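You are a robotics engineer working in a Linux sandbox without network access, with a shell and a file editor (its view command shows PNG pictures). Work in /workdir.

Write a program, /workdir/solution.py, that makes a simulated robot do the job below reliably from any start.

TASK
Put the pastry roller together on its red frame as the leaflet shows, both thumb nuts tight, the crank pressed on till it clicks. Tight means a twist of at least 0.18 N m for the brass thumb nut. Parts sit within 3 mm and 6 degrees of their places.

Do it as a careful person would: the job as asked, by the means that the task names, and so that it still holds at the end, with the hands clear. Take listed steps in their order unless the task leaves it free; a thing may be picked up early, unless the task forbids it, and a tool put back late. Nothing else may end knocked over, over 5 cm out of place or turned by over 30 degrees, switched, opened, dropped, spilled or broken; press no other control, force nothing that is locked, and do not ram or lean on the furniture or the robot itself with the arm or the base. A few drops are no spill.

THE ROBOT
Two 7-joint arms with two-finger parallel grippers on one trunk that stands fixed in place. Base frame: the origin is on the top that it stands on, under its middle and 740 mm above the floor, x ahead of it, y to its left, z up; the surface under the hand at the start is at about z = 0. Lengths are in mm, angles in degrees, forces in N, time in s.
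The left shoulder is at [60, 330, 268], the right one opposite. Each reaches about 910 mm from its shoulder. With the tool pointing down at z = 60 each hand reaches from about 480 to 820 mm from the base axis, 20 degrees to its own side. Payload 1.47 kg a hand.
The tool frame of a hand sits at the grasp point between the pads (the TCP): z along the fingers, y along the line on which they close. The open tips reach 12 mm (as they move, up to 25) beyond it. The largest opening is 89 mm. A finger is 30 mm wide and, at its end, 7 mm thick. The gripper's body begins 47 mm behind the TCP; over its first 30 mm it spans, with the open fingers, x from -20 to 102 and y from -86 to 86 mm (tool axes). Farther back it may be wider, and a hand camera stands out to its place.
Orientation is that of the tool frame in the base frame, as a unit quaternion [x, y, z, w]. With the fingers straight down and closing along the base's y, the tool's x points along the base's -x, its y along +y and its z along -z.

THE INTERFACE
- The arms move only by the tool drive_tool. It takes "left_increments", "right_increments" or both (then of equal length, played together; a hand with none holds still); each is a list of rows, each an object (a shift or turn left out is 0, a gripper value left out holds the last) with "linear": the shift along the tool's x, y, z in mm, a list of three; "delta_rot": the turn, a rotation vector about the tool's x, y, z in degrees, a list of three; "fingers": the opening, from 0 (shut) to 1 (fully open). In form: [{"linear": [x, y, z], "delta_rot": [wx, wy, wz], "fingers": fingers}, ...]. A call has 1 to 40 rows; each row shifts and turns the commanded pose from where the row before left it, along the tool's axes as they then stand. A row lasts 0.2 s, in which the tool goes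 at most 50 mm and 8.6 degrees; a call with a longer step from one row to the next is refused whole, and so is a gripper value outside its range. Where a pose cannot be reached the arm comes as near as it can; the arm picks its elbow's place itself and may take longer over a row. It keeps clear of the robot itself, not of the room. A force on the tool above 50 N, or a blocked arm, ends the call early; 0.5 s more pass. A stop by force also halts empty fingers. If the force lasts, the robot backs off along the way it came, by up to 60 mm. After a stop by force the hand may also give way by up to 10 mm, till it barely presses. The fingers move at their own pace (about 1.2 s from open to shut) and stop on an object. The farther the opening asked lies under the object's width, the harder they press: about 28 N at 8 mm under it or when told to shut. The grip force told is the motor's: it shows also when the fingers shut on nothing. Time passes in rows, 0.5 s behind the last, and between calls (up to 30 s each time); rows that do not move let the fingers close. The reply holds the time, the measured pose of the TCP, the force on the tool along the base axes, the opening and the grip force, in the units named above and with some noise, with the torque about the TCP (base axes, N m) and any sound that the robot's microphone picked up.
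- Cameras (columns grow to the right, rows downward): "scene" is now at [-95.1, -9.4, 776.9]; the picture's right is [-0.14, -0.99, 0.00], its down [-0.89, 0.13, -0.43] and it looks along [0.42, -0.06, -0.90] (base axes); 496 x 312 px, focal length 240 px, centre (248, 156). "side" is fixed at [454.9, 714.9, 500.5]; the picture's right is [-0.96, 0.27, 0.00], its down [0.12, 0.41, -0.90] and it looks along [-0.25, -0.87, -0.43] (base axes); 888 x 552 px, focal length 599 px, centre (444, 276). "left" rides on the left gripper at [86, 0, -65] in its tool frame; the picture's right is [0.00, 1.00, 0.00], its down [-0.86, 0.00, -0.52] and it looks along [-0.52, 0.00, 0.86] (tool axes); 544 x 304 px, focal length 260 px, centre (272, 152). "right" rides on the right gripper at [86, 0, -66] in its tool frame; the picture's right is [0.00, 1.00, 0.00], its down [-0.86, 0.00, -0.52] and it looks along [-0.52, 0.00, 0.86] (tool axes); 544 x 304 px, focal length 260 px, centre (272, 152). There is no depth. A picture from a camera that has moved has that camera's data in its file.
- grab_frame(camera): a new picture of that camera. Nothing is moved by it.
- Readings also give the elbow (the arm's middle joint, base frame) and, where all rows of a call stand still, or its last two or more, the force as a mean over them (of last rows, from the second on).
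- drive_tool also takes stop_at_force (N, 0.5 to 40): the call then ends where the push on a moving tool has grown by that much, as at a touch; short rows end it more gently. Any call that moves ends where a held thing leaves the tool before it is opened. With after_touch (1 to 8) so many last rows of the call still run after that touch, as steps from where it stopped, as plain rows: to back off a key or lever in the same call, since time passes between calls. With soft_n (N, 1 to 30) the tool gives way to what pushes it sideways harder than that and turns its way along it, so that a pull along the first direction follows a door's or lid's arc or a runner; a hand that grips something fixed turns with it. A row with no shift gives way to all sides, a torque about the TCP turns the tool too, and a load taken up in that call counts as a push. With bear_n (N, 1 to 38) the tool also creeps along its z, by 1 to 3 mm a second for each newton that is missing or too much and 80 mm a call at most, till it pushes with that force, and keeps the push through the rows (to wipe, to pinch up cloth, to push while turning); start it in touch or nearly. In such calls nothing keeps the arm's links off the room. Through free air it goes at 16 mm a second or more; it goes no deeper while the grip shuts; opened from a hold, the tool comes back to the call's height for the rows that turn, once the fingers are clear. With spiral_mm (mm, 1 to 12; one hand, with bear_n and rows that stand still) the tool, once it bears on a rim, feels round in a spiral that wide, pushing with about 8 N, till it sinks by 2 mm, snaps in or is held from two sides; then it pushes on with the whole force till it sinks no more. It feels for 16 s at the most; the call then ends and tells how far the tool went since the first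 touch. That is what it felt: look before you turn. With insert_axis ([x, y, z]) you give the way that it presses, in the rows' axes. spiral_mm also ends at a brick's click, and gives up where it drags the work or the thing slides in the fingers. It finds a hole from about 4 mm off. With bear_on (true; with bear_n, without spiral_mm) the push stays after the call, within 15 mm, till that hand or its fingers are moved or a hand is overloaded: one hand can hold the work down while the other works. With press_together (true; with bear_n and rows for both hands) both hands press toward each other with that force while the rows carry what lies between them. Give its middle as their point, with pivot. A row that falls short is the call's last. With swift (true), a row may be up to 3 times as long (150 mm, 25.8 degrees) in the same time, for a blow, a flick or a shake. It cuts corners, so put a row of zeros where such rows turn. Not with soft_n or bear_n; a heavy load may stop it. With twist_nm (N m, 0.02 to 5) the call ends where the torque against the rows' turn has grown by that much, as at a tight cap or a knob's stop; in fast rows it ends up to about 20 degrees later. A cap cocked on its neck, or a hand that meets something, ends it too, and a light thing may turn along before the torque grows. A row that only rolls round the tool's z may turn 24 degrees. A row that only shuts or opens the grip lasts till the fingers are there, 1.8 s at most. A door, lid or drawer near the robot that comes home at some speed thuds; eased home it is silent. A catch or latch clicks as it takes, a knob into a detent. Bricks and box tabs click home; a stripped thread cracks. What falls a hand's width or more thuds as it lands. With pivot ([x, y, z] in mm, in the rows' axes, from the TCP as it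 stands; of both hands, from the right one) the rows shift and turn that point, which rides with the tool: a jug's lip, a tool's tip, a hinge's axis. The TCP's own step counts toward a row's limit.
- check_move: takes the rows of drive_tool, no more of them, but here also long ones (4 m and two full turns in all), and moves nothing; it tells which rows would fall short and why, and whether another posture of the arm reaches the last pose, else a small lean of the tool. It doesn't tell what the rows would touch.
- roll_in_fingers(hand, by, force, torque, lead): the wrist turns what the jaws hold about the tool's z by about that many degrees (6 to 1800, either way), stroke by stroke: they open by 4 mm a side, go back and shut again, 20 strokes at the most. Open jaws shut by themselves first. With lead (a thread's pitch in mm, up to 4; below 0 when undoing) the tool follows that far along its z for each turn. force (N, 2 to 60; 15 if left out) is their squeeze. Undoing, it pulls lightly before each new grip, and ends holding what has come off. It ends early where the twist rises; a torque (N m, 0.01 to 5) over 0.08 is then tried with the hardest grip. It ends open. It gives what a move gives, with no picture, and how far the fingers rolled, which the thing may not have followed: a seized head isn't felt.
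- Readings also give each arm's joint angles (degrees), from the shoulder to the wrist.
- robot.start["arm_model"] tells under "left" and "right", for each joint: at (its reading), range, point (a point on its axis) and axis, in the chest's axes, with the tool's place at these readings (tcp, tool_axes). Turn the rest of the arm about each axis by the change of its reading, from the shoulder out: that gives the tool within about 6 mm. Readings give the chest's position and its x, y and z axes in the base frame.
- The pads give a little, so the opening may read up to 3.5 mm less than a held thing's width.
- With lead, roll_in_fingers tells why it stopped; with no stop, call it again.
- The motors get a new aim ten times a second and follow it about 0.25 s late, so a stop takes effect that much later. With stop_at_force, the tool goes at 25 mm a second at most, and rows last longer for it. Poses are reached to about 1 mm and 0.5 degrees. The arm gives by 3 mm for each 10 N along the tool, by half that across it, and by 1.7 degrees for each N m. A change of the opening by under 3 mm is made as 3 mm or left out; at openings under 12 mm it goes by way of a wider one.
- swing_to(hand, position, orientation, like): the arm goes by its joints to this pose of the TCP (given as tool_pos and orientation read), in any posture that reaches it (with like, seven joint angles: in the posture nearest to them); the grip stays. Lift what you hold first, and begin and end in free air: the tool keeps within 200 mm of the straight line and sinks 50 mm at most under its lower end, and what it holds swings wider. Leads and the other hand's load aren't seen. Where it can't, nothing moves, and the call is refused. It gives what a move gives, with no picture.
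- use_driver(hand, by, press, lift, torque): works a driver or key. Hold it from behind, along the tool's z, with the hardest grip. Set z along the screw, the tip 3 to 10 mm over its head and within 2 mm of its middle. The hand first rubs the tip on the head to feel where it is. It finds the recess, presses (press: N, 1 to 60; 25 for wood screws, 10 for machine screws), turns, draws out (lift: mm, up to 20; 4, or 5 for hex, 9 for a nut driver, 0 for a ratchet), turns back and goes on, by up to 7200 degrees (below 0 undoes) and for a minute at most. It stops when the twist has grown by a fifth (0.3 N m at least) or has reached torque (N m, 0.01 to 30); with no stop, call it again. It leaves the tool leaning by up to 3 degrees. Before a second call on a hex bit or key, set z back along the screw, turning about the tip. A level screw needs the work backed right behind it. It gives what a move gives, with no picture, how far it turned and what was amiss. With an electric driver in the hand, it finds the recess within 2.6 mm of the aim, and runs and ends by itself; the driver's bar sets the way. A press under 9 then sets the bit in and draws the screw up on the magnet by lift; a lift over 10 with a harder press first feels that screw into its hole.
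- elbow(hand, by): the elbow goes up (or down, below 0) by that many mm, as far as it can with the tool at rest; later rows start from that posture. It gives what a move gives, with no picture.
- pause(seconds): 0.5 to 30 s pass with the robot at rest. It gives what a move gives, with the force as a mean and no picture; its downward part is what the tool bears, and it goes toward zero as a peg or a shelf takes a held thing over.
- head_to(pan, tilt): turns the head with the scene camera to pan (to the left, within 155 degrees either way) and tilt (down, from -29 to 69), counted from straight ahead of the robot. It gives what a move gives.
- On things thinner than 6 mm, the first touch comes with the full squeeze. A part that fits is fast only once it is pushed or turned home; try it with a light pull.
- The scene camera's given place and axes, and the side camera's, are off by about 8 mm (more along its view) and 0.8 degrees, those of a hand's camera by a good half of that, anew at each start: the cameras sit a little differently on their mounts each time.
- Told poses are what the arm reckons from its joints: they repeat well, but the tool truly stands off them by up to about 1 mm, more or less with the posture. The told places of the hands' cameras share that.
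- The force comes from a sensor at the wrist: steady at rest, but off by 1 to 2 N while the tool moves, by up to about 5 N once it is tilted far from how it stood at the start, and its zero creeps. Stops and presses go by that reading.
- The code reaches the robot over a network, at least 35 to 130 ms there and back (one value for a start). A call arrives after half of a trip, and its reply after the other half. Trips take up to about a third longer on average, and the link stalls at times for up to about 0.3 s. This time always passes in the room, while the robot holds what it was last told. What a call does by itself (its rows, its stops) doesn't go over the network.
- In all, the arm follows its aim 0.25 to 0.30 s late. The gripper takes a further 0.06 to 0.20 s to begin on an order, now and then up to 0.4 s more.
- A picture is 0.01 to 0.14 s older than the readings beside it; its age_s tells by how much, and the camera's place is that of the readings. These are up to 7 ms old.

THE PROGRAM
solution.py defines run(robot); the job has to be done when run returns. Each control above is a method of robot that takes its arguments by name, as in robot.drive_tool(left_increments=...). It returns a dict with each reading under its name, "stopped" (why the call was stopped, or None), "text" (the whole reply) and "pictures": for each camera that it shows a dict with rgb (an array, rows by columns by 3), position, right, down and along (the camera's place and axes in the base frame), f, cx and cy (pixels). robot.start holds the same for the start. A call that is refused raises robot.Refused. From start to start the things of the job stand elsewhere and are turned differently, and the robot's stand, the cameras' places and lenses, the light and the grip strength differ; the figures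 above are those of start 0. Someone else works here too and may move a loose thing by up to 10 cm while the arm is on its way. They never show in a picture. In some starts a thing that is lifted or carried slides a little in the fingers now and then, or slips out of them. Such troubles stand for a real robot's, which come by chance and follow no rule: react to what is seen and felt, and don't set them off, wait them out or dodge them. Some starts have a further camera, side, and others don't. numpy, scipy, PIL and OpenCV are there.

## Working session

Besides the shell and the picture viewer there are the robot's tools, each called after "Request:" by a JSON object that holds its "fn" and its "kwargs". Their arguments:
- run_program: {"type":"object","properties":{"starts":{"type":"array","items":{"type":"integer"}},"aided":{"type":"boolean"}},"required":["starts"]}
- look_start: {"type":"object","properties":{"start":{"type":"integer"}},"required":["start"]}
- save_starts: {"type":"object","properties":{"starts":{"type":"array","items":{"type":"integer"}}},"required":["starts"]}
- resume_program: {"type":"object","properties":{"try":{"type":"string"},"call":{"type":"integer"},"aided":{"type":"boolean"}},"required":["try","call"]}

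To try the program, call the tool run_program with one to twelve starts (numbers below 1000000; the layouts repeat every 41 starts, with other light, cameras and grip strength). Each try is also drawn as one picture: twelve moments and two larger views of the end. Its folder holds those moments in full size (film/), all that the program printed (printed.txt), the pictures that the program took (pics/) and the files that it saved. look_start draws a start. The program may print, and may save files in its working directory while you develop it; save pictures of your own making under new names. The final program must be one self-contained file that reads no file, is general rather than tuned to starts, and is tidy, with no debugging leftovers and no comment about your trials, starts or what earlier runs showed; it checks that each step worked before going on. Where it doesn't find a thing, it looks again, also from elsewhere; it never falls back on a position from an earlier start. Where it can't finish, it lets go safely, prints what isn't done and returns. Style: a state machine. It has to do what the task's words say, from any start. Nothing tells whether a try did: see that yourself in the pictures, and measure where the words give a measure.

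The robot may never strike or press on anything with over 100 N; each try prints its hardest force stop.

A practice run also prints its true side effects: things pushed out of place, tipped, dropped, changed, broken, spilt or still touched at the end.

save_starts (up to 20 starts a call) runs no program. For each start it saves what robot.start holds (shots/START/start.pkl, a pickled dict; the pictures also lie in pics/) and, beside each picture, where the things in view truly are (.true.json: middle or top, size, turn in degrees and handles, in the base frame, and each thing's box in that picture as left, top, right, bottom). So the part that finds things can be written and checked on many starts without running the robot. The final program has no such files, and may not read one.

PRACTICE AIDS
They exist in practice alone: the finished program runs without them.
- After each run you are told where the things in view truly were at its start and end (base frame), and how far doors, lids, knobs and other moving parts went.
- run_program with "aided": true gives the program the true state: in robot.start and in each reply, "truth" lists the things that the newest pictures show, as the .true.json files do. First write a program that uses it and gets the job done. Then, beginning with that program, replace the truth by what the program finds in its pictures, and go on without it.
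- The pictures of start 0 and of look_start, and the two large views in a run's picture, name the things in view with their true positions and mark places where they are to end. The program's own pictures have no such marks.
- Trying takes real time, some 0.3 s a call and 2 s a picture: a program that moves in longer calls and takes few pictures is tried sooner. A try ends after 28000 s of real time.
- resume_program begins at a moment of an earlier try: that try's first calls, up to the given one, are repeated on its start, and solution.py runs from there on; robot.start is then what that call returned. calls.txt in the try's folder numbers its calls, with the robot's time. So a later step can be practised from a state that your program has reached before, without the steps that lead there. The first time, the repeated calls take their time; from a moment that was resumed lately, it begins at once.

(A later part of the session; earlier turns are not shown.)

Request:
{"fn": "run_program", "kwargs": {"starts": [1,3,4]}}

```text
start 1: the program ran to its end; ended at 17 s after 13 calls; force stops 0; side effects: none; picture: runs/009_start1/film.png
truly, at the start (base frame, mm): bearing block middle [204.0, 18.0, 15.0], turned 146.0 degrees; bearing block middle [301.0, 177.0, 15.0], turned 15.0 degrees; roller spacer middle [458.0, -81.0, 5.0], turned 179.0 degrees; bearing block middle [88.0, 213.0, 15.0], turned -140.0 degrees; bearing block middle [171.0, 204.0, 15.0], turned 123.0 degrees; roller spacer middle [236.0, 303.0, 5.0], turned -79.0 degrees; wooden drive roller middle [285.0, -159.0, 18.0], turned -89.0 degrees; white top roller middle [380.0, -233.0, 18.0], turned -93.0 degrees; roller bridge middle [439.0, 80.0, 12.0], turned -76.0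 degrees; feed chute middle [194.0, -274.0, 9.0], turned 92.0 degrees; brass thumb nut middle [379.0, 341.0, 9.0], turned 140.0 degrees; brass thumb nut middle [511.0, 288.0, 9.0], turned 18.0 degrees; roller crank middle [417.0, -314.0, 10.0], turned -14.0 degrees; pink tiffin tier middle [325.0, -510.0, 15.0], turned 0.0 degrees; pastry roller leaflet middle [607.0, -11.0, 133.0], turned -91.0 degrees; blue tiffin lid middle [325.0, -638.0, 14.0], turned 0.0 degrees
truly, at the end (base frame, mm): bearing block middle [204.0, 18.0, 15.0], turned 146.0 degrees; bearing block middle [301.0, 177.0, 15.0], turned 15.0 degrees; roller spacer middle [458.0, -81.0, 5.0], turned 179.0 degrees; bearing block middle [88.0, 213.0, 15.0], turned -140.0 degrees; bearing block middle [171.0, 204.0, 15.0], turned 123.0 degrees; roller spacer middle [236.0, 303.0, 5.0], turned -79.0 degrees; wooden drive roller middle [285.0, -159.0, 18.0], turned -89.0 degrees; white top roller middle [380.0, -233.0, 18.0], turned -93.0 degrees; roller bridge middle [439.0, 80.0, 12.0], turned -76.0 degrees; feed chute middle [194.0, -274.0, 9.0], turned 92.0 degrees; brass thumb nut middle [379.0, 341.0, 9.0], turned 140.0 degrees; brass thumb nut middle [511.0, 288.0, 9.0], turned 18.0 degrees; roller crank middle [417.0, -314.0, 10.0], turned -14.0 degrees; pink tiffin tier middle [325.0, -510.0, 15.0], turned 0.0 degrees; yellow stamp shell middle [360.0, 420.0, 17.0], turned -90.0 degrees; orange stamp shell middle [280.0, 420.0, 17.0], turned -82.0 degrees
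left 260 [  9.4 -44.6 -19.1 146.2   9.   78.8 -96.2] (array([ -16.32,  -41.51,    0.29,  145.26,   21.45,   83.16, -110.  ]), np.float64(0.05704387627293293))
real 23 cpu 0

start 3: the program ran to its end; ended at 21 s after 13 calls; force stops 0; side effects: none; picture: runs/009_start3/film.png
truly, at the start (base frame, mm): bearing block middle [249.0, -205.0, 15.0], turned 116.0 degrees; bearing block middle [352.0, -115.0, 15.0], turned 89.0 degrees; roller spacer middle [188.0, -415.0, 5.0], turned 85.0 degrees; bearing block middle [219.0, -43.0, 15.0], turned 63.0 degrees; bearing block middle [433.0, -294.0, 15.0], turned -115.0 degrees; roller spacer middle [138.0, -249.0, 5.0], turned -178.0 degrees; wooden drive roller middle [335.0, -510.0, 18.0], turned -79.0 degrees; white top roller middle [407.0, -596.0, 18.0], turned -96.0 degrees; roller bridge middle [466.0, -176.0, 12.0], turned -90.0 degrees; feed chute middle [97.0, -622.0, 9.0], turned 54.0 degrees; brass thumb nut middle [561.0, -95.0, 9.0], turned 106.0 degrees; brass thumb nut middle [289.0, -148.0, 9.0], turned 26.0 degrees; roller crank middle [335.0, -693.0, 10.0], turned 2.0 degrees; yellow stamp shell middle [360.0, 70.0, 17.0], turned -90.0 degrees; green stamp shell middle [440.0, 70.0, 17.0], turned -100.0 degrees; orange stamp shell middle [280.0, 70.0, 17.0], turned -82.0 degrees
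truly, at the end (base frame, mm): bearing block middle [249.0, -205.0, 15.0], turned 116.0 degrees; bearing block middle [352.0, -115.0, 15.0], turned 89.0 degrees; roller spacer middle [188.0, -415.0, 5.0], turned 85.0 degrees; bearing block middle [219.0, -43.0, 15.0], turned 63.0 degrees; bearing block middle [433.0, -294.0, 15.0], turned -115.0 degrees; roller spacer middle [138.0, -249.0, 5.0], turned -178.0 degrees; wooden drive roller middle [335.0, -510.0, 18.0], turned -79.0 degrees; white top roller middle [407.0, -596.0, 18.0], turned -96.0 degrees; roller bridge middle [466.0, -176.0, 12.0], turned -90.0 degrees; feed chute middle [97.0, -622.0, 9.0], turned 54.0 degrees; brass thumb nut middle [561.0, -95.0, 9.0], turned 106.0 degrees; brass thumb nut middle [289.0, -148.0, 9.0], turned 26.0 degrees; roller crank middle [335.0, -693.0, 10.0], turned 2.0 degrees; stamp spring middle [390.0, 312.0, 11.0], turned -90.0 degrees; orange stamp plunger middle [360.0, 410.0, 34.0], turned -70.0 degrees; green stamp plunger middle [280.0, 410.0, 34.0], turned -78.0 degrees
left 260 [ 11.  -45.4 -20.1 146.3   7.9  78.5 -94.9] (array([ -16.31,  -41.49,    0.25,  145.22,   21.41,   83.19, -110.  ]), np.float64(0.056791164724955656))
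real 26 cpu 0

start 4: the program ran to its end; ended at 22 s after 13 calls; force stops 0; side effects: none; picture: runs/009_start4/film.png
truly, at the start (base frame, mm): bearing block middle [172.0, -44.0, 15.0], turned -2.0 degrees; bearing block middle [194.0, -128.0, 15.0], turned -112.0 degrees; roller spacer middle [457.0, 123.0, 5.0], turned 55.0 degrees; bearing block middle [440.0, 28.0, 15.0], turned -137.0 degrees; bearing block middle [163.0, 43.0, 15.0], turned -143.0 degrees; roller spacer middle [469.0, -59.0, 5.0], turned 49.0 degrees; wooden drive roller middle [346.0, -194.0, 18.0], turned -87.0 degrees; white top roller middle [400.0, -283.0, 18.0], turned -86.0 degrees; roller bridge middle [141.0, 193.0, 12.0], turned -107.0 degrees; feed chute middle [228.0, -330.0, 9.0], turned 20.0 degrees; brass thumb nut middle [280.0, 180.0, 9.0], turned -97.0 degrees; brass thumb nut middle [259.0, 274.0, 9.0], turned -45.0 degrees; roller crank middle [455.0, -373.0, 10.0], turned 14.0 degrees; pastry roller leaflet middle [623.0, -39.0, 133.0], turned -91.0 degrees
truly, at the end (base frame, mm): bearing block middle [172.0, -44.0, 15.0], turned -2.0 degrees; bearing block middle [194.0, -128.0, 15.0], turned -112.0 degrees; roller spacer middle [457.0, 123.0, 5.0], turned 55.0 degrees; bearing block middle [440.0, 28.0, 15.0], turned -137.0 degrees; bearing block middle [163.0, 43.0, 15.0], turned -143.0 degrees; roller spacer middle [469.0, -59.0, 5.0], turned 49.0 degrees; wooden drive roller middle [346.0, -194.0, 18.0], turned -87.0 degrees; white top roller middle [400.0, -283.0, 18.0], turned -86.0 degrees; roller bridge middle [141.0, 193.0, 12.0], turned -107.0 degrees; feed chute middle [228.0, -330.0, 9.0], turned 20.0 degrees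; brass thumb nut middle [280.0, 180.0, 9.0], turned -97.0 degrees; brass thumb nut middle [259.0, 274.0, 9.0], turned -45.0 degrees; roller crank middle [455.0, -373.0, 10.0], turned 14.0 degrees; yellow stamp shell middle [360.0, 370.0, 17.0], turned -90.0 degrees; orange stamp shell middle [280.0, 370.0, 17.0], turned -82.0 degrees; pink tiffin tier middle [325.0, -560.0, 15.0], turned 0.0 degrees
left 260 [ 10.3 -45.1 -19.7 146.2   8.4  78.6 -95.4] (array([ -16.34,  -41.57,    0.28,  145.28,   21.44,   83.2 , -110.  ]), np.float64(0.0569880623741025))
real 27 cpu 0
```

```bash
cd /workdir; cat runs/009*/out.txt runs/01*/out.txt | cut -c1-200
```

```text
right -240 [-21.6 -42.3  49.1 132.2   9.8  85.5 105.7] (array([ 38.59, -23.94,   3.08, 131.72, -15.13,  87.17, 134.  ]), np.float64(0.16938315217175826))
right -420 [-24.  -49.   25.9 147.2  -2.3  76.7  84.7] (array([ 12.02, -42.7 ,  -0.28, 146.22, -21.93,  81.84, 106.  ]), np.float64(0.059625458749281865))
right -600 [-36.6 -37.8   7.1 146.3 -16.5  60.9  66. ] (array([-29.55, -37.48,   1.44, 146.08, -20.88,  62.2 ,  70.  ]), np.float64(0.05928862307166075))
left -80 [ 27.2 -20.1  18.5 133.2  27.1  52.9 -58.8] (array([ 49.87, -19.21,  -1.96, 133.97,  18.26,  50.02, -52.  ]), np.float64(0.0443340602416396))
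left 90 [ 19.8 -40.3   1.8 147.3  23.5  66.5 -77.2] (array([ 21.88, -40.22,   0.06, 147.25,  22.38,  66.1 , -76.  ]), np.float64(0.061857241022236))
left 260 [  9.4 -44.6 -19.1 146.2   9.   78.8 -96.2] (array([ -16.32,  -41.51,    0.29,  145.26,   21.45,   83.16, -110.  ]), np.float64(0.05704387627293293))
real 23 cpu 0
right -240 [-27.  -46.5  52.1 132.   13.6  86.5 101.4] (array([ 38.56, -23.92,   3.13, 131.67, -15.11,  87.2 , 134.  ]), np.float64(0.16963122226802263))
right -420 [-28.7 -51.3  29.3 147.6   1.   76.2  81.3] (array([ 12.  , -42.69,  -0.23, 146.18, -21.9 ,  81.87, 106.  ]), np.float64(0.05936417380060665))
right -600 [-41.8 -38.4  11.2 146.6 -13.1  60.1  63.3] (array([-29.56, -37.5 ,   1.47, 146.06, -20.85,  62.25,  70.  ]), np.float64(0.059407524706727305))
left -80 [ 29.  -20.1  16.8 133.3  26.5  52.6 -58.2] (array([ 49.88, -19.25,  -1.99, 133.97,  18.24,  50.06, -52.  ]), np.float64(0.04435239946852669))
left 90 [ 21.6 -40.5   0.2 147.4  22.5  66.2 -76. ] (array([ 21.88, -40.24,   0.02, 147.23,  22.35,  66.15, -76.  ]), np.float64(0.06168053683823783))
left 260 [ 11.  -45.4 -20.1 146.3   7.9  78.5 -94.9] (array([ -16.31,  -41.49,    0.25,  145.22,   21.41,   83.19, -110.  ]), np.float64(0.056791164724955656))
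real 26 cpu 0
right -240 [  3.5 -28.9  32.  132.1  -4.2  84.7 121.2] (array([ 38.56, -23.99,   3.14, 131.74, -15.1 ,  87.2 , 134.  ]), np.float64(0.16975866443077026))
right -420 [ -1.8 -43.6   9.9 146.8 -15.3  79.1  98.7] (array([ 12.04, -42.76,  -0.28, 146.24, -21.93,  81.89, 106.  ]), np.float64(0.05960624209376895))
right -600 [-12.8 -37.9 -11.8 145.  -30.3  66.8  78.3] (array([-29.5 , -37.54,   1.37, 146.1 , -20.92,  62.24,  70.  ]), np.float64(0.05899697132257011))
left -80 [ 28.2 -20.2  17.7 133.3  26.8  52.8 -58.3] (array([ 49.76, -19.25,  -1.83, 133.99,  18.3 ,  50.05, -52.  ]), np.float64(0.04412499041587254))
left 90 [ 20.9 -40.4   1.  147.4  23.   66.2 -76.5] (array([ 21.83, -40.29,   0.11, 147.27,  22.41,  66.15, -76.  ]), np.float64(0.062057033155220105))
left 260 [ 10.3 -45.1 -19.7 146.2   8.4  78.6 -95.4] (array([ -16.34,  -41.57,    0.28,  145.28,   21.44,   83.2 , -110.  ]), np.float64(0.0569880623741025))
real 27 cpu 0cat: 'runs/01*/out.txt': No such file or directory
```

```bash
cd /workdir && ls && ls src dev runs pics && cat src/00_head.py src/10_pose.py src/20_solids.py
```

```text
dev
pics
runs
shots
solution.py
src
start0
dev:
base.py
build.py
e_survey.py
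g1.py
g2.py
g3.py
geo.py
kin0.py
kin1.py
logwrap.py
mont.py
par.pkl
par2.pkl
show.py
truth.py

pics:
a.png
b.png
c.png
leaf.png
leafA.png
leafB.png
m_scene.png

runs:
002_start1
004_start0
005_start0
006_start0
007_start0
008_start0
009_start1
009_start3
009_start4

src:
00_head.py
10_pose.py
20_solids.py
30_things.py
40_vision.py
50_arm.py
"""Assembles the pastry roller on its red frame, step by step as its leaflet shows.

Lengths are in mm, angles in degrees and forces in N.  A pose is a 4 x 4 matrix.
"""
import itertools
import math

import cv2
import numpy as np
from scipy.spatial.transform import Rotation


# ---------------------------------------------------------------- poses

X, Y, Z = np.eye(3)


def pose(position=(0, 0, 0), turn=None):
    matrix = np.eye(4)
    matrix[:3, 3] = position
    if turn is not None:
        matrix[:3, :3] = turn
    return matrix


def shift(x=0.0, y=0.0, z=0.0):
    return pose((x, y, z))


def spin(vector):
    """The pose that turns by a rotation vector."""
    return pose(turn=cv2.Rodrigues(np.radians(np.asarray(vector, float)))[0])


def nudge(six):
    """The pose with the given three shifts and rotation vector."""
    return shift(*six[:3]) @ spin(six[3:])


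def flat(x, y, z, yaw):
    return shift(x, y, z) @ spin(Z * yaw)


def inverse(matrix):
    return pose(-matrix[:3, :3].T @ matrix[:3, 3], matrix[:3, :3].T)


def carry(matrix, points):
    return np.asarray(points, float) @ matrix[:3, :3].T + matrix[:3, 3]


def turn_of(matrix):
    return Rotation.from_matrix(matrix[:3, :3]).as_rotvec(degrees=True)


def yaw_of(matrix):
    return math.degrees(math.atan2(matrix[1, 0], matrix[0, 0]))


def norm(vectors):
    return np.sqrt(np.sum(np.square(vectors), axis=-1))


def unit(vectors):
    return vectors / np.maximum(norm(vectors), 1e-9)[..., None]


def wrap(angle):
    return (angle + 180.0) % 360.0 - 180.0


# ---------------------------------------------------------------- solids
#
# Every solid tells its edges as seen from an eye (points, tangents, the way out of the solid
# or zero at an inner edge, and which of them face the eye), whether it hides points from
# that eye, and how far points are from it.

SKIN = 0.35


def along(length, step):
    count = max(1, round(length / step))
    return (np.arange(count) + 0.5) / count


def circle(centre, axis, radius, step):
    first = unit(np.cross(axis, X if abs(axis[0]) < 0.9 else Y))
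    second = np.cross(axis, first)
    angle = 2 * np.pi * along(max(2 * np.pi * radius, 10 * step), step)[:, None]
    out = np.cos(angle) * first + np.sin(angle) * second
    return centre + radius * out, np.cross(axis, out), out


class Box:
    def __init__(self, xs, ys, zs, rounded=0.0):
        self.low, self.high = np.array([xs, ys, zs], float).T
        self.rounded = rounded
        self.sampled = {}

    def sample(self, step):
        axes, rows = np.eye(3), []
        middle, half = (self.low + self.high) / 2, (self.high - self.low) / 2
        for k, one, two in itertools.product(range(3), (-1, 1), (-1, 1)):
            first, second = one * axes[k - 1], two * axes[k - 2]
            for t in along(2 * half[k], step):
                point = middle + half * (first + second + (2 * t - 1) * axes[k])
                rows.append((point, axes[k], first, second))
        return np.array(rows).transpose(1, 0, 2)

    def edges(self, eye, step):
        if step not in self.sampled:
            self.sampled[step] = self.sample(step)
        points, tangents, first, second = self.sampled[step]
        ray = eye - points
        sees_first, sees_second = np.sum(ray * first, 1) > 0, np.sum(ray * second, 1) > 0
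        outline = sees_first != sees_second
        out = unit(np.cross(tangents, ray))
        out *= (np.sign(np.sum(out * (first + second), 1)) * outline)[:, None]
        if self.rounded:
            return points + self.rounded * (out - first - second), tangents, out, outline
        return points, tangents, out, sees_first | sees_second

    def hides(self, points, eye):
        ray, skin = eye - points + 1e-9, SKIN + 0.3 * self.rounded
        one, two = (self.low + skin - points) / ray, (self.high - skin - points) / ray
        enter, leave = np.minimum(one, two).max(1), np.maximum(one, two).min(1)
        return (leave > np.maximum(enter, 0)) & (enter < 1)

    def distance(self, points):
        beyond = np.maximum(self.low - points, points - self.high)
        return norm(np.maximum(beyond, 0)) + np.minimum(beyond.max(-1), 0)

    def hull(self):
        return np.array(list(itertools.product(*zip(self.low, self.high))))


class Rod:
    def __init__(self, start, end, radius):
        self.start, self.end, self.radius = np.array(start, float), np.array(end, float), radius
        self.length = norm(self.end - self.start)
        self.axis = (self.end - self.start) / self.length

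    def edges(self, eye, step):
        pieces = []
        for centre, face in ((self.start, -self.axis), (self.end, self.axis)):
            points, tangents, radial = circle(centre, self.axis, self.radius, step)
            ray = eye - points
            sees_face, sees_side = ray @ face > 0, np.sum(ray * radial, 1) > 0
            out = unit(np.cross(tangents, ray))
            out *= (np.sign(np.sum(out * (radial + face), 1)) * (sees_face != sees_side))[:, None]
            pieces.append((points, tangents, out, sees_face | sees_side))
        toward = eye - self.start
        toward = toward - (toward @ self.axis) * self.axis
        cosine = min(1.0, self.radius / max(norm(toward), 1e-9))
        line = self.start + along(self.length, step)[:, None] * (self.end - self.start)
        ones = np.ones((len(line), 1))
        for side in (-1, 1):
            out = cosine * unit(toward) + side * math.sqrt(1 - cosine ** 2) * np.cross(self.axis, unit(toward))
            pieces.append((line + self.radius * out, ones * self.axis, ones * out, ones[:, 0] * cosine < 1))
        return [np.concatenate(column) for column in zip(*pieces)]

    def hides(self, points, eye):
        offset, ray = points - self.start, eye - points
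        height, climb = offset @ self.axis, ray @ self.axis + 1e-9
        offset, ray = offset - height[:, None] * self.axis, ray - climb[:, None] * self.axis
        a, b = np.sum(ray * ray, 1) + 1e-12, np.sum(offset * ray, 1)
        spread = b * b - a * (np.sum(offset * offset, 1) - (self.radius - SKIN) ** 2)
        root = np.sqrt(np.maximum(spread, 0))
        one, two = (SKIN - height) / climb, (self.length - SKIN - height) / climb
        enter = np.maximum((-b - root) / a, np.minimum(one, two))
        leave = np.minimum((-b + root) / a, np.maximum(one, two))
        return (spread > 0) & (leave > np.maximum(enter, 0)) & (enter < 1)

    def distance(self, points):
        offset = points - self.start
        height = offset @ self.axis
        beyond = np.stack([norm(offset - height[..., None] * self.axis) - self.radius,
                           np.maximum(-height, height - self.length)], -1)
        return norm(np.maximum(beyond, 0)) + np.minimum(beyond.max(-1), 0)

    def hull(self):
        return np.concatenate([circle(centre, self.axis, self.radius, self.radius / 2.5)[0]
                               for centre in (self.start, self.end)])


class Bore:
    """The rim of a hole in a face that looks along the axis."""

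    def __init__(self, centre, axis, radius):
        self.centre, self.axis, self.radius = np.array(centre, float), np.array(axis, float), radius

    def edges(self, eye, step):
        points, tangents, _ = circle(self.centre, self.axis, self.radius, step * 0.7)
        return points, tangents, 0 * points, unit(eye - points) @ self.axis > 0.2


def upright(x, y, zs, radius):
    return Rod((x, y, zs[0]), (x, y, zs[1]), radius)


def lying(x, ys, z, radius):
    return Rod((x, ys[0], z), (x, ys[1], z), radius)


class Shape:
    """A rigid thing made of solids."""

    def __init__(self, solids, bores=()):
        self.solids, self.bores = list(solids), list(bores)
        self.hull = np.concatenate([solid.hull() for solid in self.solids])

    def hides(self, points, eye):
        return np.any([solid.hides(points, eye) for solid in self.solids], 0)

    def distance(self, points):
        return np.min([solid.distance(points) for solid in self.solids], 0)

    def edges(self, eye, step):
        """Points, tangents and outward directions of all edges, and which of them show."""
        pieces = [piece.edges(eye, step) for piece in self.solids + self.bores]
        points, tangents, out, shows = [np.concatenate(column) for column in zip(*pieces)]
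        owner = np.concatenate([np.full(len(piece[0]), k) for k, piece in enumerate(pieces)])
        shows &= ~self.hides(points, eye)
        for k, solid in enumerate(self.solids):
            shows &= (owner == k) | (owner >= len(self.solids)) | (solid.distance(points) > SKIN)
        beside = points + out
        out[self.hides(beside + 300 * unit(beside - eye), eye)] = 0
        return points, tangents, out, shows
```

```bash
cd /workdir && cat src/30_things.py src/40_vision.py src/50_arm.py
```

```text
# ---------------------------------------------------------------- the things of the job
#
# A part's own axes are the frame's when it is in place: the rollers lie along y, the crank is
# on the side of -y, the chute on the side of -x and z is up.

SIDE_Y, POST_X, POST_RADIUS = 70.0, 20.0, 4.0
DECK_Z, SHORT_POST_Z, STUD_Z = 54.0, 146.0, 162.0
PEG_X, PEG_Y, PEG_SHOULDER_Z, PEG_Z = -56.0, 40.0, 92.5, 99.0
BLOCK_HEIGHT, SPACER_HEIGHT, BRIDGE_HEIGHT, NUT_HEIGHT = 30.0, 9.0, 24.0, 18.0
NOTCH_Z, SHAFT_RADIUS, ROLLER_RADIUS = 19.0, 4.5, 18.0
STUB_ROOT_Y, STUB_END_Y, CRANK_THROW = -90.0, -100.0, 52.0


def pin(x, y, low, high, radius):
    return [upright(x, y, (low, high - 1.2), radius), upright(x, y, (high - 2.2, high), radius - 1.2)]


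def post_height(x, y):
    return STUD_Z if x * y < 0 else SHORT_POST_Z


def link(y, height):
    """The two bosses that slide over a pair of posts, and their holes."""
    return ([upright(x, y, (0, height), 7.9) for x in (-POST_X, POST_X)],
            [Bore((x, y, height), Z, 4.4) for x in (-POST_X, POST_X)])


def frame_shapes():
    body = [Box((-74.8, 44.8), (-99.8, 99.8), (0.3, 7), 0.5), Box((-65.5, 33.3), (-81.5, 81.5), (4, DECK_Z), 2)]
    pins = []
    for side in (-1, 1):
        for x in (-POST_X, POST_X):
            pins += pin(x, side * SIDE_Y, DECK_Z - 3, post_height(x, side), POST_RADIUS - 0.1)
        pins += [upright(PEG_X, side * PEG_Y, (DECK_Z - 3, PEG_SHOULDER_Z), 5.9)]
        pins += pin(PEG_X, side * PEG_Y, PEG_SHOULDER_Z - 3, PEG_Z, 3)
    return Shape(body), Shape(body + pins)


def block_shape():
    bosses, holes = link(0, BLOCK_HEIGHT)
    web = [Box((-20, 20), (-7, 7), (0, NOTCH_Z))]
    web += [Box(xs, (-7, 7), (0, BLOCK_HEIGHT)) for xs in ((-20, -5.5), (5.5, 20))]
    return Shape(bosses + web, holes)


def spacer_shape():
    bosses, holes = link(0, SPACER_HEIGHT)
    return Shape(bosses + [Box((-20, 20), (-7, 7), (0, SPACER_HEIGHT))], holes)


def bridge_shape():
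    solids, holes = [Box((-10.6, 10.6), (-SIDE_Y, SIDE_Y), (16, BRIDGE_HEIGHT - 0.2))], []
    for y in (-SIDE_Y, SIDE_Y):
        bosses, bores = link(y, BRIDGE_HEIGHT)
        solids += bosses + [Box((-20, 20), (y - 7, y + 7), (0, BRIDGE_HEIGHT))]
        holes += bores
    return Shape(solids, holes)


def roller_shape(driven):
    solids = [lying(0, (-60.2, 60.2), 0, ROLLER_RADIUS),
              lying(0, (STUB_ROOT_Y if driven else -81, 81), 0, SHAFT_RADIUS)]
    return Shape(solids + [lying(0, (STUB_END_Y, STUB_ROOT_Y + 1), 0, 3)] * driven)


def chute_shape():
    walls = [Box((-27, 27), ys, (0, 18)) for ys in ((-56, -52.5), (52.5, 56))]
    return Shape([Box((-27, 27), (-56, 56), (0, 4))] + walls, [Bore((0, y, 4), Z, 3.5) for y in (-PEG_Y, PEG_Y)])


def nut_shape():
    return Shape([upright(0, 0, (0, 7), 8), upright(0, 0, (6.3, NUT_HEIGHT - 0.7), 12.8)],
                 [Bore((0, 0, NUT_HEIGHT), Z, 4)])


def crank_shape():
    return Shape([lying(0, (-18, 0), 0, 9.8), Box((0, 58), (-18, -12), (-5.5, 5.5)),
                  lying(CRANK_THROW, (-52, -18), 0, 9.8), lying(CRANK_THROW, (-56, -51), 0, 7)],
                 [Bore((0, 0, 0), Y, 3.6)])


def tip_reach(opening):
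    """How far the finger tips stand beyond the TCP."""
    return math.sqrt(59.0 ** 2 - (opening / 2 - 7.5) ** 2) - 34.0


def finger_solids(opening):
    gap, tip = opening / 2, tip_reach(opening)
    steps = ((0, 7.5, tip - 14, tip), (0, 13, tip - 32, tip - 14), (-4, 25, tip - 44, tip - 32),
             (-4, 45, -75, tip - 44))
    return [Box((-15, 15), sorted((side * (gap + inner), side * (gap + outer))), (back, front))
            for side in (-1, 1) for inner, outer, back, front in steps]


def hand_shape(opening):
    return Shape(finger_solids(opening) + [
        Box((-21, 21), (-50, 50), (-77, -47)), Box((-38, 38), (-53, 53), (-160, -77)),
        Box((-62, -35), (-19, 19), (-125, -77)), Box((68, 104), (-17, 17), (-85, -48)),
        Box((30, 80), (-9, 9), (-115, -70)), upright(0, 0, (-290, -160), 46)])


FRAME_BODY, FRAME = frame_shapes()


# ---------------------------------------------------------------- pictures

CAMERA_IN_TOOL = pose((86, 0, -65), np.array([[0, 1, 0], [-0.8566, 0, -0.516], [-0.516, 0, 0.8566]]).T)


class Mount:
    """How a hand camera truly sits, relative to where it is told to be."""

    def __init__(self):
        self.error = np.zeros(6)
        self.known = False


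class View:
    def __init__(self, picture, mount, tool, opening):
        self.picture, self.mount, self.tool, self.opening = picture, mount, tool, opening


# ---------------------------------------------------------------- the arms

FINGERS_DOWN = spin(Y * 180)
FULL_OPENING = 88.8
UPPER_ARM, FOREARM, WRIST = np.array([[52.5, 0, 293], [-77.5, 0, 342.5], [-76, 0, 246.8]])


def turns(axis, angles):
    """Rotation matrices about one axis, for one angle or many."""
    angles = np.radians(angles)[..., None, None]
    cross = np.cross(np.eye(3), axis)
    return np.eye(3) + np.sin(angles) * cross + (1 - np.cos(angles)) * (cross @ cross)


class Kinematics:
    """The postures of one arm, with its elbow up."""

    def __init__(self, model, chest):
        self.shoulder = np.array(model["point"][0]) + chest
        self.signs = np.where(np.arange(7) % 2, 1.0, np.sign(model["axis"][0][2]))
        self.limits = np.array(model["range"])

    def tool(self, joints):
        matrices = [turns(axis, angle) for axis, angle in zip((Z, Y, Z, Y, Z, Y, Z), joints * self.signs)]
        upper = matrices[0] @ matrices[1] @ matrices[2]
        lower = upper @ matrices[3]
        wrist = lower @ matrices[4] @ matrices[5]
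        return pose(self.shoulder + upper @ UPPER_ARM + lower @ FOREARM + wrist @ WRIST,
                    wrist @ matrices[6] @ turns(Z, 180.0))

    def postures(self, tool):
        """Joint angles that reach a pose, for a fan of angles of the last joint."""
        last = np.arange(-172.0, 173.0, 2.0)
        wrist = tool[:3, :3] @ turns(Z, -last - 180)
        reach = tool[:3, 3] - wrist @ WRIST - self.shoulder
        cosine = (norm(reach) ** 2 - UPPER_ARM @ UPPER_ARM - FOREARM @ FOREARM) / (2 * norm(UPPER_ARM) * norm(FOREARM))
        bend = np.degrees(np.arccos(np.clip(cosine, -1, 1)) + math.atan2(UPPER_ARM[0], UPPER_ARM[2])
                          - math.atan2(FOREARM[0], FOREARM[2]))
        local, reach, hinge = unit(UPPER_ARM @ turns(Y, bend) + FOREARM), unit(reach), wrist[:, :, 1]
        first = unit(reach - hinge * np.sum(reach * hinge, 1)[:, None])
        share = local[:, 2:] / np.sum(reach * first, 1)[:, None]
        valid = (np.abs(cosine) < 1) & (np.abs(share[:, 0]) < 1)
        found = []
        for side in (-1, 1):
            forward = first * share + side * np.cross(hinge, first) * np.sqrt(np.maximum(1 - share ** 2, 0))
            across = unit(reach - forward * local[:, 2:]) * np.sign(local[:, :1])
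            lower = np.stack([across, np.cross(forward, across), forward], 2)
            upper, rest = lower @ turns(Y, -bend), lower.transpose(0, 2, 1) @ wrist
            lean = np.where(upper[:, 2, 0] > 0, -1.0, 1.0)
            angles = np.degrees([np.arctan2(lean * upper[:, 1, 2], lean * upper[:, 0, 2]),
                                 lean * np.arccos(np.clip(upper[:, 2, 2], -1, 1)),
                                 np.arctan2(lean * upper[:, 2, 1], -lean * upper[:, 2, 0]), np.radians(bend),
                                 np.arctan2(-rest[:, 0, 1], rest[:, 1, 1]),
                                 np.arctan2(-rest[:, 2, 0], rest[:, 2, 2]), np.radians(last)])
            found.append((angles.T * self.signs)[valid])
        return np.concatenate(found)

    def best(self, tool):
        """The most natural posture for a pose and its strain; (None, inf) where there is none."""
        joints = self.postures(tool)
        room = np.minimum(joints - self.limits[:, 0], self.limits[:, 1] - joints)
        swivel = np.abs(joints[:, 2] * np.sin(np.radians(joints[:, 1])))
        fit = (room.min(1) > 3) & (swivel < 20) & (np.abs(joints[:, 4]) < 110) & (joints[:, 5] > 8)
        fit &= (joints[:, 3] > 36) & (np.abs(joints[:, 0]) < 160)
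        if not fit.any():
            return None, math.inf
        strain = np.sum(np.maximum(1 - room / (30, 30, 30, 25, 30, 30, 50), 0) ** 2, 1) * 4
        strain += (swivel / 12) ** 2 + (joints[:, 2] / 120) ** 2 + (joints[:, 4] / 90) ** 2
        strain += np.maximum(1 - (joints[:, 3] - 23) / 40, 0) ** 2 * 6 + np.maximum(1 - joints[:, 5] / 30, 0) ** 2 * 3
        pick = np.argmin(np.where(fit, strain, math.inf))
        return joints[pick], strain[pick]


class Trouble(Exception):
    """A step did not go as planned."""


class Arm:
    """One arm with its gripper and camera."""

    def __init__(self, robot, hand):
        self.robot, self.hand = robot, hand
        self.kinematics = Kinematics(robot.start["arm_model"][hand], np.array(robot.start["chest position"]))
        self.mount = Mount()
        self.take(robot.start)
        self.aim = self.tool

    def take(self, reply):
        """Notes the readings of a reply."""
        def reading(name):
            return np.array(reply[f"{self.hand}_{name}"], float)

        self.tool = pose(reading("tool_pos"), Rotation.from_quat(reading("orientation")).as_matrix())
        self.force, self.torque, self.joints = reading("contact_force"), reading("ft_torque"), reading("joint angles")
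        self.opening, self.squeeze = float(reading("grip_width")), float(reading("grip_force"))
        self.stopped, self.text = reply["stopped"], reply["text"]
        self.short = f"{self.hand} hand out of reach" in self.text

    def call(self, control, **arguments):
        """Runs a control that decides by itself where the tool ends."""
        self.take(getattr(self.robot, control)(hand=self.hand, **arguments))
        self.aim = self.tool

    def rows(self, way, stride, swing=8.4):
        """The rows that lead from the commanded pose through the poses of a way."""
        rows, at = [], self.aim
        for goal in way:
            step, turn = goal[:3, 3] - at[:3, 3], turn_of(inverse(at) @ goal)
            count = max(1, math.ceil(norm(step) / stride), math.ceil(norm(turn) / swing))
            for k in range(count):
                axes = (at @ spin(turn * k / count))[:3, :3]
                rows.append({"linear": (step @ axes / count).tolist(), "delta_rot": (turn / count).tolist()})
            at = goal
        return rows

    def drive(self, *way, stride=45.0, opening=None, rest=0, **options):
        """Moves through the poses of a way; True if it got to the end."""
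        rows = self.rows(way, stride) + [{} for _ in range(rest)]
        if opening is not None:
            rows[0]["fingers"] = min(opening / FULL_OPENING, 1.0)
        for first in range(0, len(rows), 40):
            self.take(self.robot.drive_tool(**{f"{self.hand}_increments": rows[first:first + 40]}, **options))
            if self.stopped or self.short:
                self.aim = self.tool
                return False
        self.aim = way[-1] if way else self.aim
        return True

    def go(self, *way, **options):
        """Moves through free air."""
        if not self.drive(*way, **options):
            raise Trouble(f"the {self.hand} arm: {self.stopped or 'a pose is out of reach'}")
        if norm(self.tool[:3, 3] - self.aim[:3, 3]) > 2.5:
            self.aim = self.tool

    def reaches(self, *way):
        """Asks the robot whether it can follow a way."""
        rows = self.rows(way, 400.0, 90.0)
        return "fall short" not in self.robot.check_move(**{f"{self.hand}_increments": rows[:40]})["text"]

    def grip(self, opening):
        self.drive(opening=opening, rest=1)

    def arc(self, goal, floor):
        """A way to a pose that turns the joints evenly and stays above a height."""
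        joints, _ = self.kinematics.best(goal)
        if joints is None:
            raise Trouble(f"the {self.hand} arm has no posture for a pose")
        first, last = self.kinematics.tool(self.joints), self.kinematics.tool(joints)
        count = 1 + int(max(norm(goal[:3, 3] - first[:3, 3]) / 42, norm(turn_of(inverse(first) @ goal)) / 8,
                            abs(joints[6] - self.joints[6]) / 8))
        way = []
        for share in np.arange(1, count) / count:
            between = self.kinematics.tool(self.joints + share * (joints - self.joints))
            between[:3, 3] += (1 - share) * (self.aim - first)[:3, 3] + share * (goal - last)[:3, 3]
            between[2, 3] = max((1 - share) * self.aim[2, 3] + share * goal[2, 3], floor)
            way.append(between)
        return way + [goal]

    def look(self):
        return View(self.robot.grab_frame(camera=self.hand)["pictures"][self.hand], self.mount, self.tool, self.opening)
```

```bash
cd /workdir && cat dev/build.py dev/logwrap.py dev/e_survey.py dev/truth.py dev/mont.py dev/show.py dev/geo.py
```

```text
import glob,sys
def source(upto='99'):
    return ''.join(open(f).read() for f in sorted(glob.glob('/workdir/src/*.py')) if f.split('/')[-1][:2]<=upto)
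if __name__=='__main__':
    s=source(sys.argv[1] if len(sys.argv)>1 else '99')
    for f in sys.argv[2:]: s+='\n'+open(f).read()
    open('/workdir/solution.py','w').write(s.rstrip()+'\n')
    compile(s,'solution.py','exec')
import sys as _sys, pickle as _pickle, time as _time, traceback as _tb
_shots=[]; _calls=[]; _t0=_time.time()
class _Spy:
    def __init__(s,robot): s._r=robot; s.start=robot.start; s.Refused=robot.Refused; s.n=0; s.last=dict(robot.start)
    def __getattr__(s,name):
        f=getattr(s._r,name)
        def g(**kw):
            t=_time.time(); rep=f(**kw); s.n+=1
            rd={k:v for k,v in rep.items() if k!='pictures'}
            if 'clock' in rep: s.last=rd
            _calls.append((s.n,name,kw,rd,_time.time()-t))
            if name=='grab_frame': _shots.append((s.n,kw['camera'],rep['pictures'][kw['camera']],{k:v for k,v in s.last.items() if k!='pictures'}))
            if name=='check_move':
                if 'every row' not in rep['text']: print(f'  [{s.n}] check:',rep['text'][:260])
            elif name!='grab_frame':
                for l in rep['text'].split('\n'):
                    if not l.startswith(('clock','left_','right_','chest','head','left joints allow','right joints allow','stops so far','truth')): print(f'  [{s.n}] TEXT',l[:260])
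            return rep
        return g
def _wrap(main):
    def run(robot):
        global SPY
        out=_sys.stdout; _sys.stdout=open('out.txt','w',buffering=1); SPY=_Spy(robot)
        np.set_printoptions(precision=2,suppress=True,linewidth=200)
        try: main(SPY)
        except Exception: _tb.print_exc(file=_sys.stdout); out.write(_tb.format_exc()[-600:])
        finally:
            print('real',round(_time.time()-_t0),'cpu',round(_time.process_time()))
            _sys.stdout.close(); _sys.stdout=out
            _pickle.dump(_shots,open('pics.pkl','wb')); _pickle.dump(_calls,open('log.pkl','wb'))
            print(''.join(open('out.txt').readlines()[-2:])[-300:])
    return run
def viewpoint(camera, yaw, tilt):
    R=spin(Z*yaw)@spin(Y*tilt)@FINGERS_DOWN
    return shift(*(np.array(camera)-R[:3,:3]@CAMERA_IN_TOOL[:3,3]))@R
def main(robot):
    L,R=Arm(robot,'left'),Arm(robot,'right')
    for arm,ys,park in ((R,(-240,-420,-600),None),(L,(-80,90,260),None)):
        if arm is R:
            L.go(*L.arc(viewpoint((320,300,400),90,10),280),opening=0)
        for y in ys:
            arm.go(*arm.arc(viewpoint((320,y,370),90,22),260),opening=0,rest=1)
            arm.look(); print(arm.hand,y,arm.joints,arm.kinematics.best(arm.aim))
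run=_wrap(main)
import json,glob,pickle,os
def things(s):
    out={}
    for f in glob.glob(f'/workdir/shots/{s}/pics/*.true.json'):
        for t in json.load(open(f))['things']:
            out[(t['name'],tuple(t['centre']))]=t
    return sorted(out.values(),key=lambda t:t['name'])
def start(s): return pickle.load(open(f'/workdir/shots/{s}/start.pkl','rb'))
if __name__=='__main__':
    for s in range(40):
        d=start(s)
        print(s,'side' in d['pictures'],d['left_tool_pos'],d['right_tool_pos'],d.get('head pan, tilt'), d['pictures']['left']['f'],d['pictures']['scene']['f'])
        print('   ',' '.join(f"{t['name'].split()[-1][:4]}({t['centre'][0]:.0f},{t['centre'][1]:.0f},{t['centre'][2]:.0f}|{t['yaw']:.0f},{t['tilt']})" for t in things(s)))
import sys; sys.path.insert(0,'/workdir/dev')
from truth import *
import numpy as np, cv2
def mont(ims,cols,labels=None,scale=1):
    h=max(i.shape[0] for i in ims); w=max(i.shape[1] for i in ims)
    rows=(len(ims)+cols-1)//cols
    M=np.zeros((rows*h,cols*w,3),np.uint8)
    for k,i in enumerate(ims):
        i=i.copy()
        if labels: cv2.putText(i,str(labels[k]),(4,16),0,0.55,(255,255,0),2)
        M[k//cols*h:k//cols*h+i.shape[0],k%cols*w:k%cols*w+i.shape[1]]=i
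    if scale!=1: M=cv2.resize(M,None,fx=scale,fy=scale,interpolation=cv2.INTER_CUBIC)
    return M
def save(p,rgb): cv2.imwrite(p,rgb[...,::-1])
if __name__=='__main__':
    for s in range(40):
        p=start(s)['pictures']
        c=p['scene']; print(s,c['rgb'].shape,c['position'],c['along'],c['f'],p['left']['rgb'].shape,p['side']['position'],p['side']['rgb'].shape)
    save('/workdir/pics/m_scene.png',mont([start(s)['pictures']['scene']['rgb'] for s in range(12)],3,list(range(12))))
import sys,pickle; sys.path.insert(0,'/workdir/dev')
from mont import *
def load(run): 
    import glob
    return pickle.load(open(glob.glob(f'/workdir/runs/{run}*/pics.pkl')[0],'rb'))
def crop(im,x0,y0,w,h,s,g=1.0):
    c=im[y0:y0+h,x0:x0+w]
    c=(255*(c/255.)**g).astype(np.uint8)
    return cv2.resize(c,None,fx=s,fy=s,interpolation=cv2.INTER_CUBIC)
import sys; sys.path.insert(0,'/workdir/dev')
from show import *
import build
exec(build.source('29'))
np.set_printoptions(precision=2,suppress=True,linewidth=170)
from scipy.optimize import least_squares
from scipy.ndimage import map_coordinates
class V:
    def __init__(s,pic,hand):
        s.rgb=pic['rgb']; s.hand=hand
        R=np.array([pic['right'],pic['down'],pic['along']]).T; u,_,vt=np.linalg.svd(R)
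        s.told=pose(pic['position'],u@vt); s.f=pic['f']; s.c=np.array([pic['cx']-.5,pic['cy']-.5])
        im=s.rgb.astype(np.float32)
        s.im=np.sqrt(im+6)
    def cam(s,m): return s.told@nudge(m)
    def proj(s,P,m,k=0,fs=0):
        q=carry(inverse(s.cam(m)),P); u=q[:,:2]/q[:,2:]
        return u*(1+fs+k*np.sum(u*u,1)[:,None])*s.f+s.c
def measure(v,uv,n,K,chroma=2.0):
    off=np.arange(-K-1,K+1.01,0.5); t=np.c_[-n[:,1],n[:,0]]
    prof=0
    for a in (-1,0,1):
        g=(uv[:,None]+off[None,:,None]*n[:,None]+a*t[:,None]).astype(np.float32)
        prof=prof+cv2.remap(v.im,g[...,0],g[...,1],cv2.INTER_LINEAR,borderMode=cv2.BORDER_REPLICATE)/3
    d=prof[:,2:]-prof[:,:-2]; o=off[1:-1]
    l=d.mean(2,keepdims=True); m=np.sqrt(l[...,0]**2+chroma**2*np.mean((d-l)**2,2))
    m=m.astype(float)
    pk=(m[:,1:-1]>=m[:,2:])&(m[:,1:-1]>m[:,:-2]); sc=pk*m[:,1:-1]*np.exp(-.5*(o[1:-1]/(K*0.6))**2)
    j=sc.argmax(1)+1; i=np.arange(len(j)); a,b,c=m[i,j-1],m[i,j],m[i,j+1]
    return o[j]+0.5*0.5*(a-c)/np.minimum(a-2*b+c,-1e-6),np.where(sc.max(1)>0,b,0)
def fingermask(v,uv):
    return ((uv[:,1]>200)&(((uv[:,0]>55)&(uv[:,0]<190))|((uv[:,0]>350)&(uv[:,0]<480))))
def fit(views,par,free,models,Ks=(8,5,3,2,1.5,1.5),step=3,verbose=True,outline_only=False):
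    """models(par)->list of (shape,pose,viewfilter); par dict"""
    def mount(p,h): return np.array([p[h+str(i)] for i in range(6)])
    def pts(p):
        out=[]
        for sh,T,vs in models(p):
            for v in views:
                if vs is not None and v.tag not in vs: continue
                m=mount(p,v.hand); eye=carry(inverse(T),v.cam(m)[:3,3])
                P,t,o,s=sh.edges(eye,step); 
                if outline_only: s&=norm(o)>0
                P=carry(T,P); t=t@T[:3,:3].T
                uv=v.proj(P,m,p['k'],p['fs']); d=unit(v.proj(P+0.1*t,m,p['k'],p['fs'])-uv)
                s&=(uv[:,0]>3)&(uv[:,0]<540)&(uv[:,1]>3)&(uv[:,1]<300)&~fingermask(v,uv)
                out.append((v,uv,np.c_[-d[:,1],d[:,0]],s))
        return out
    for K in Ks:
        base=pts(par); r=[];w=[]
        for v,uv,n,s in base:
            if s.any():
                d,m=measure(v,uv[s],n[s],K); r.append(d); w.append(np.clip((m-0.15)/0.6,0,1))
        r=np.concatenate(r); w=np.concatenate(w); J=[]
        for f in free:
            e=1e-4 if f in('k','fs') else 1e-3
            q=dict(par); q[f]+=e; pp=pts(q)
            if any(len(a[1])!=len(b[1]) for a,b in zip(pp,base)):
                e=-e; q[f]+=2*e; pp=pts(q)
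            J.append(np.clip(np.concatenate([np.sum((a[1]-b[1])*b[2],1)[b[3]] for a,b in zip(pp,base)])/e,-1e3,1e3))
            if f not in('k','fs'): J[-1][np.abs(J[-1])>30]=0
        J=np.array(J).T; x=np.zeros(len(free))
        for it in range(15):
            res=r-J@x; ww=w/(1+(res/(K*0.25))**2)
            H=J.T@(J*ww[:,None])+0.02*np.eye(len(free)); x=np.linalg.solve(H,J.T@(ww*r))
        for f,d in zip(free,x): par[f]+=d
    if verbose:
        print('n',len(r),'med abs',np.median(np.abs(res[w>0.5])).round(3))
        print(' '.join(f'{f}={par[f]:.{4 if f in ("k","fs") else 2}f}' for f in free))
    return pts(par)
def overlay(res,scale=3,pad=12,size=None):
    ims=[]
    for v,uv,n,s in res:
        if s.sum()<5: continue
        lo=np.maximum(uv[s].min(0)-pad,0).astype(int); hi=(uv[s].max(0)+pad).astype(int)
        sc=scale if size is None else size/max(hi-lo)
        im=cv2.resize(v.rgb[lo[1]:hi[1],lo[0]:hi[0]],None,fx=sc,fy=sc,interpolation=cv2.INTER_CUBIC)
        for p in uv[s]: cv2.circle(im,tuple(np.round(((p-lo+.5)*sc-.5)*16).astype(int)),16,(0,255,0),-1,cv2.LINE_AA,4)
        ims.append(im)
    return ims
def views_of(*runs):
    out=[]
    for r in runs:
        for tag,c,p,rd in load(r):
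            v=V(p,c); v.tag=tag; v.rd=rd; out.append(v)
    return out
```

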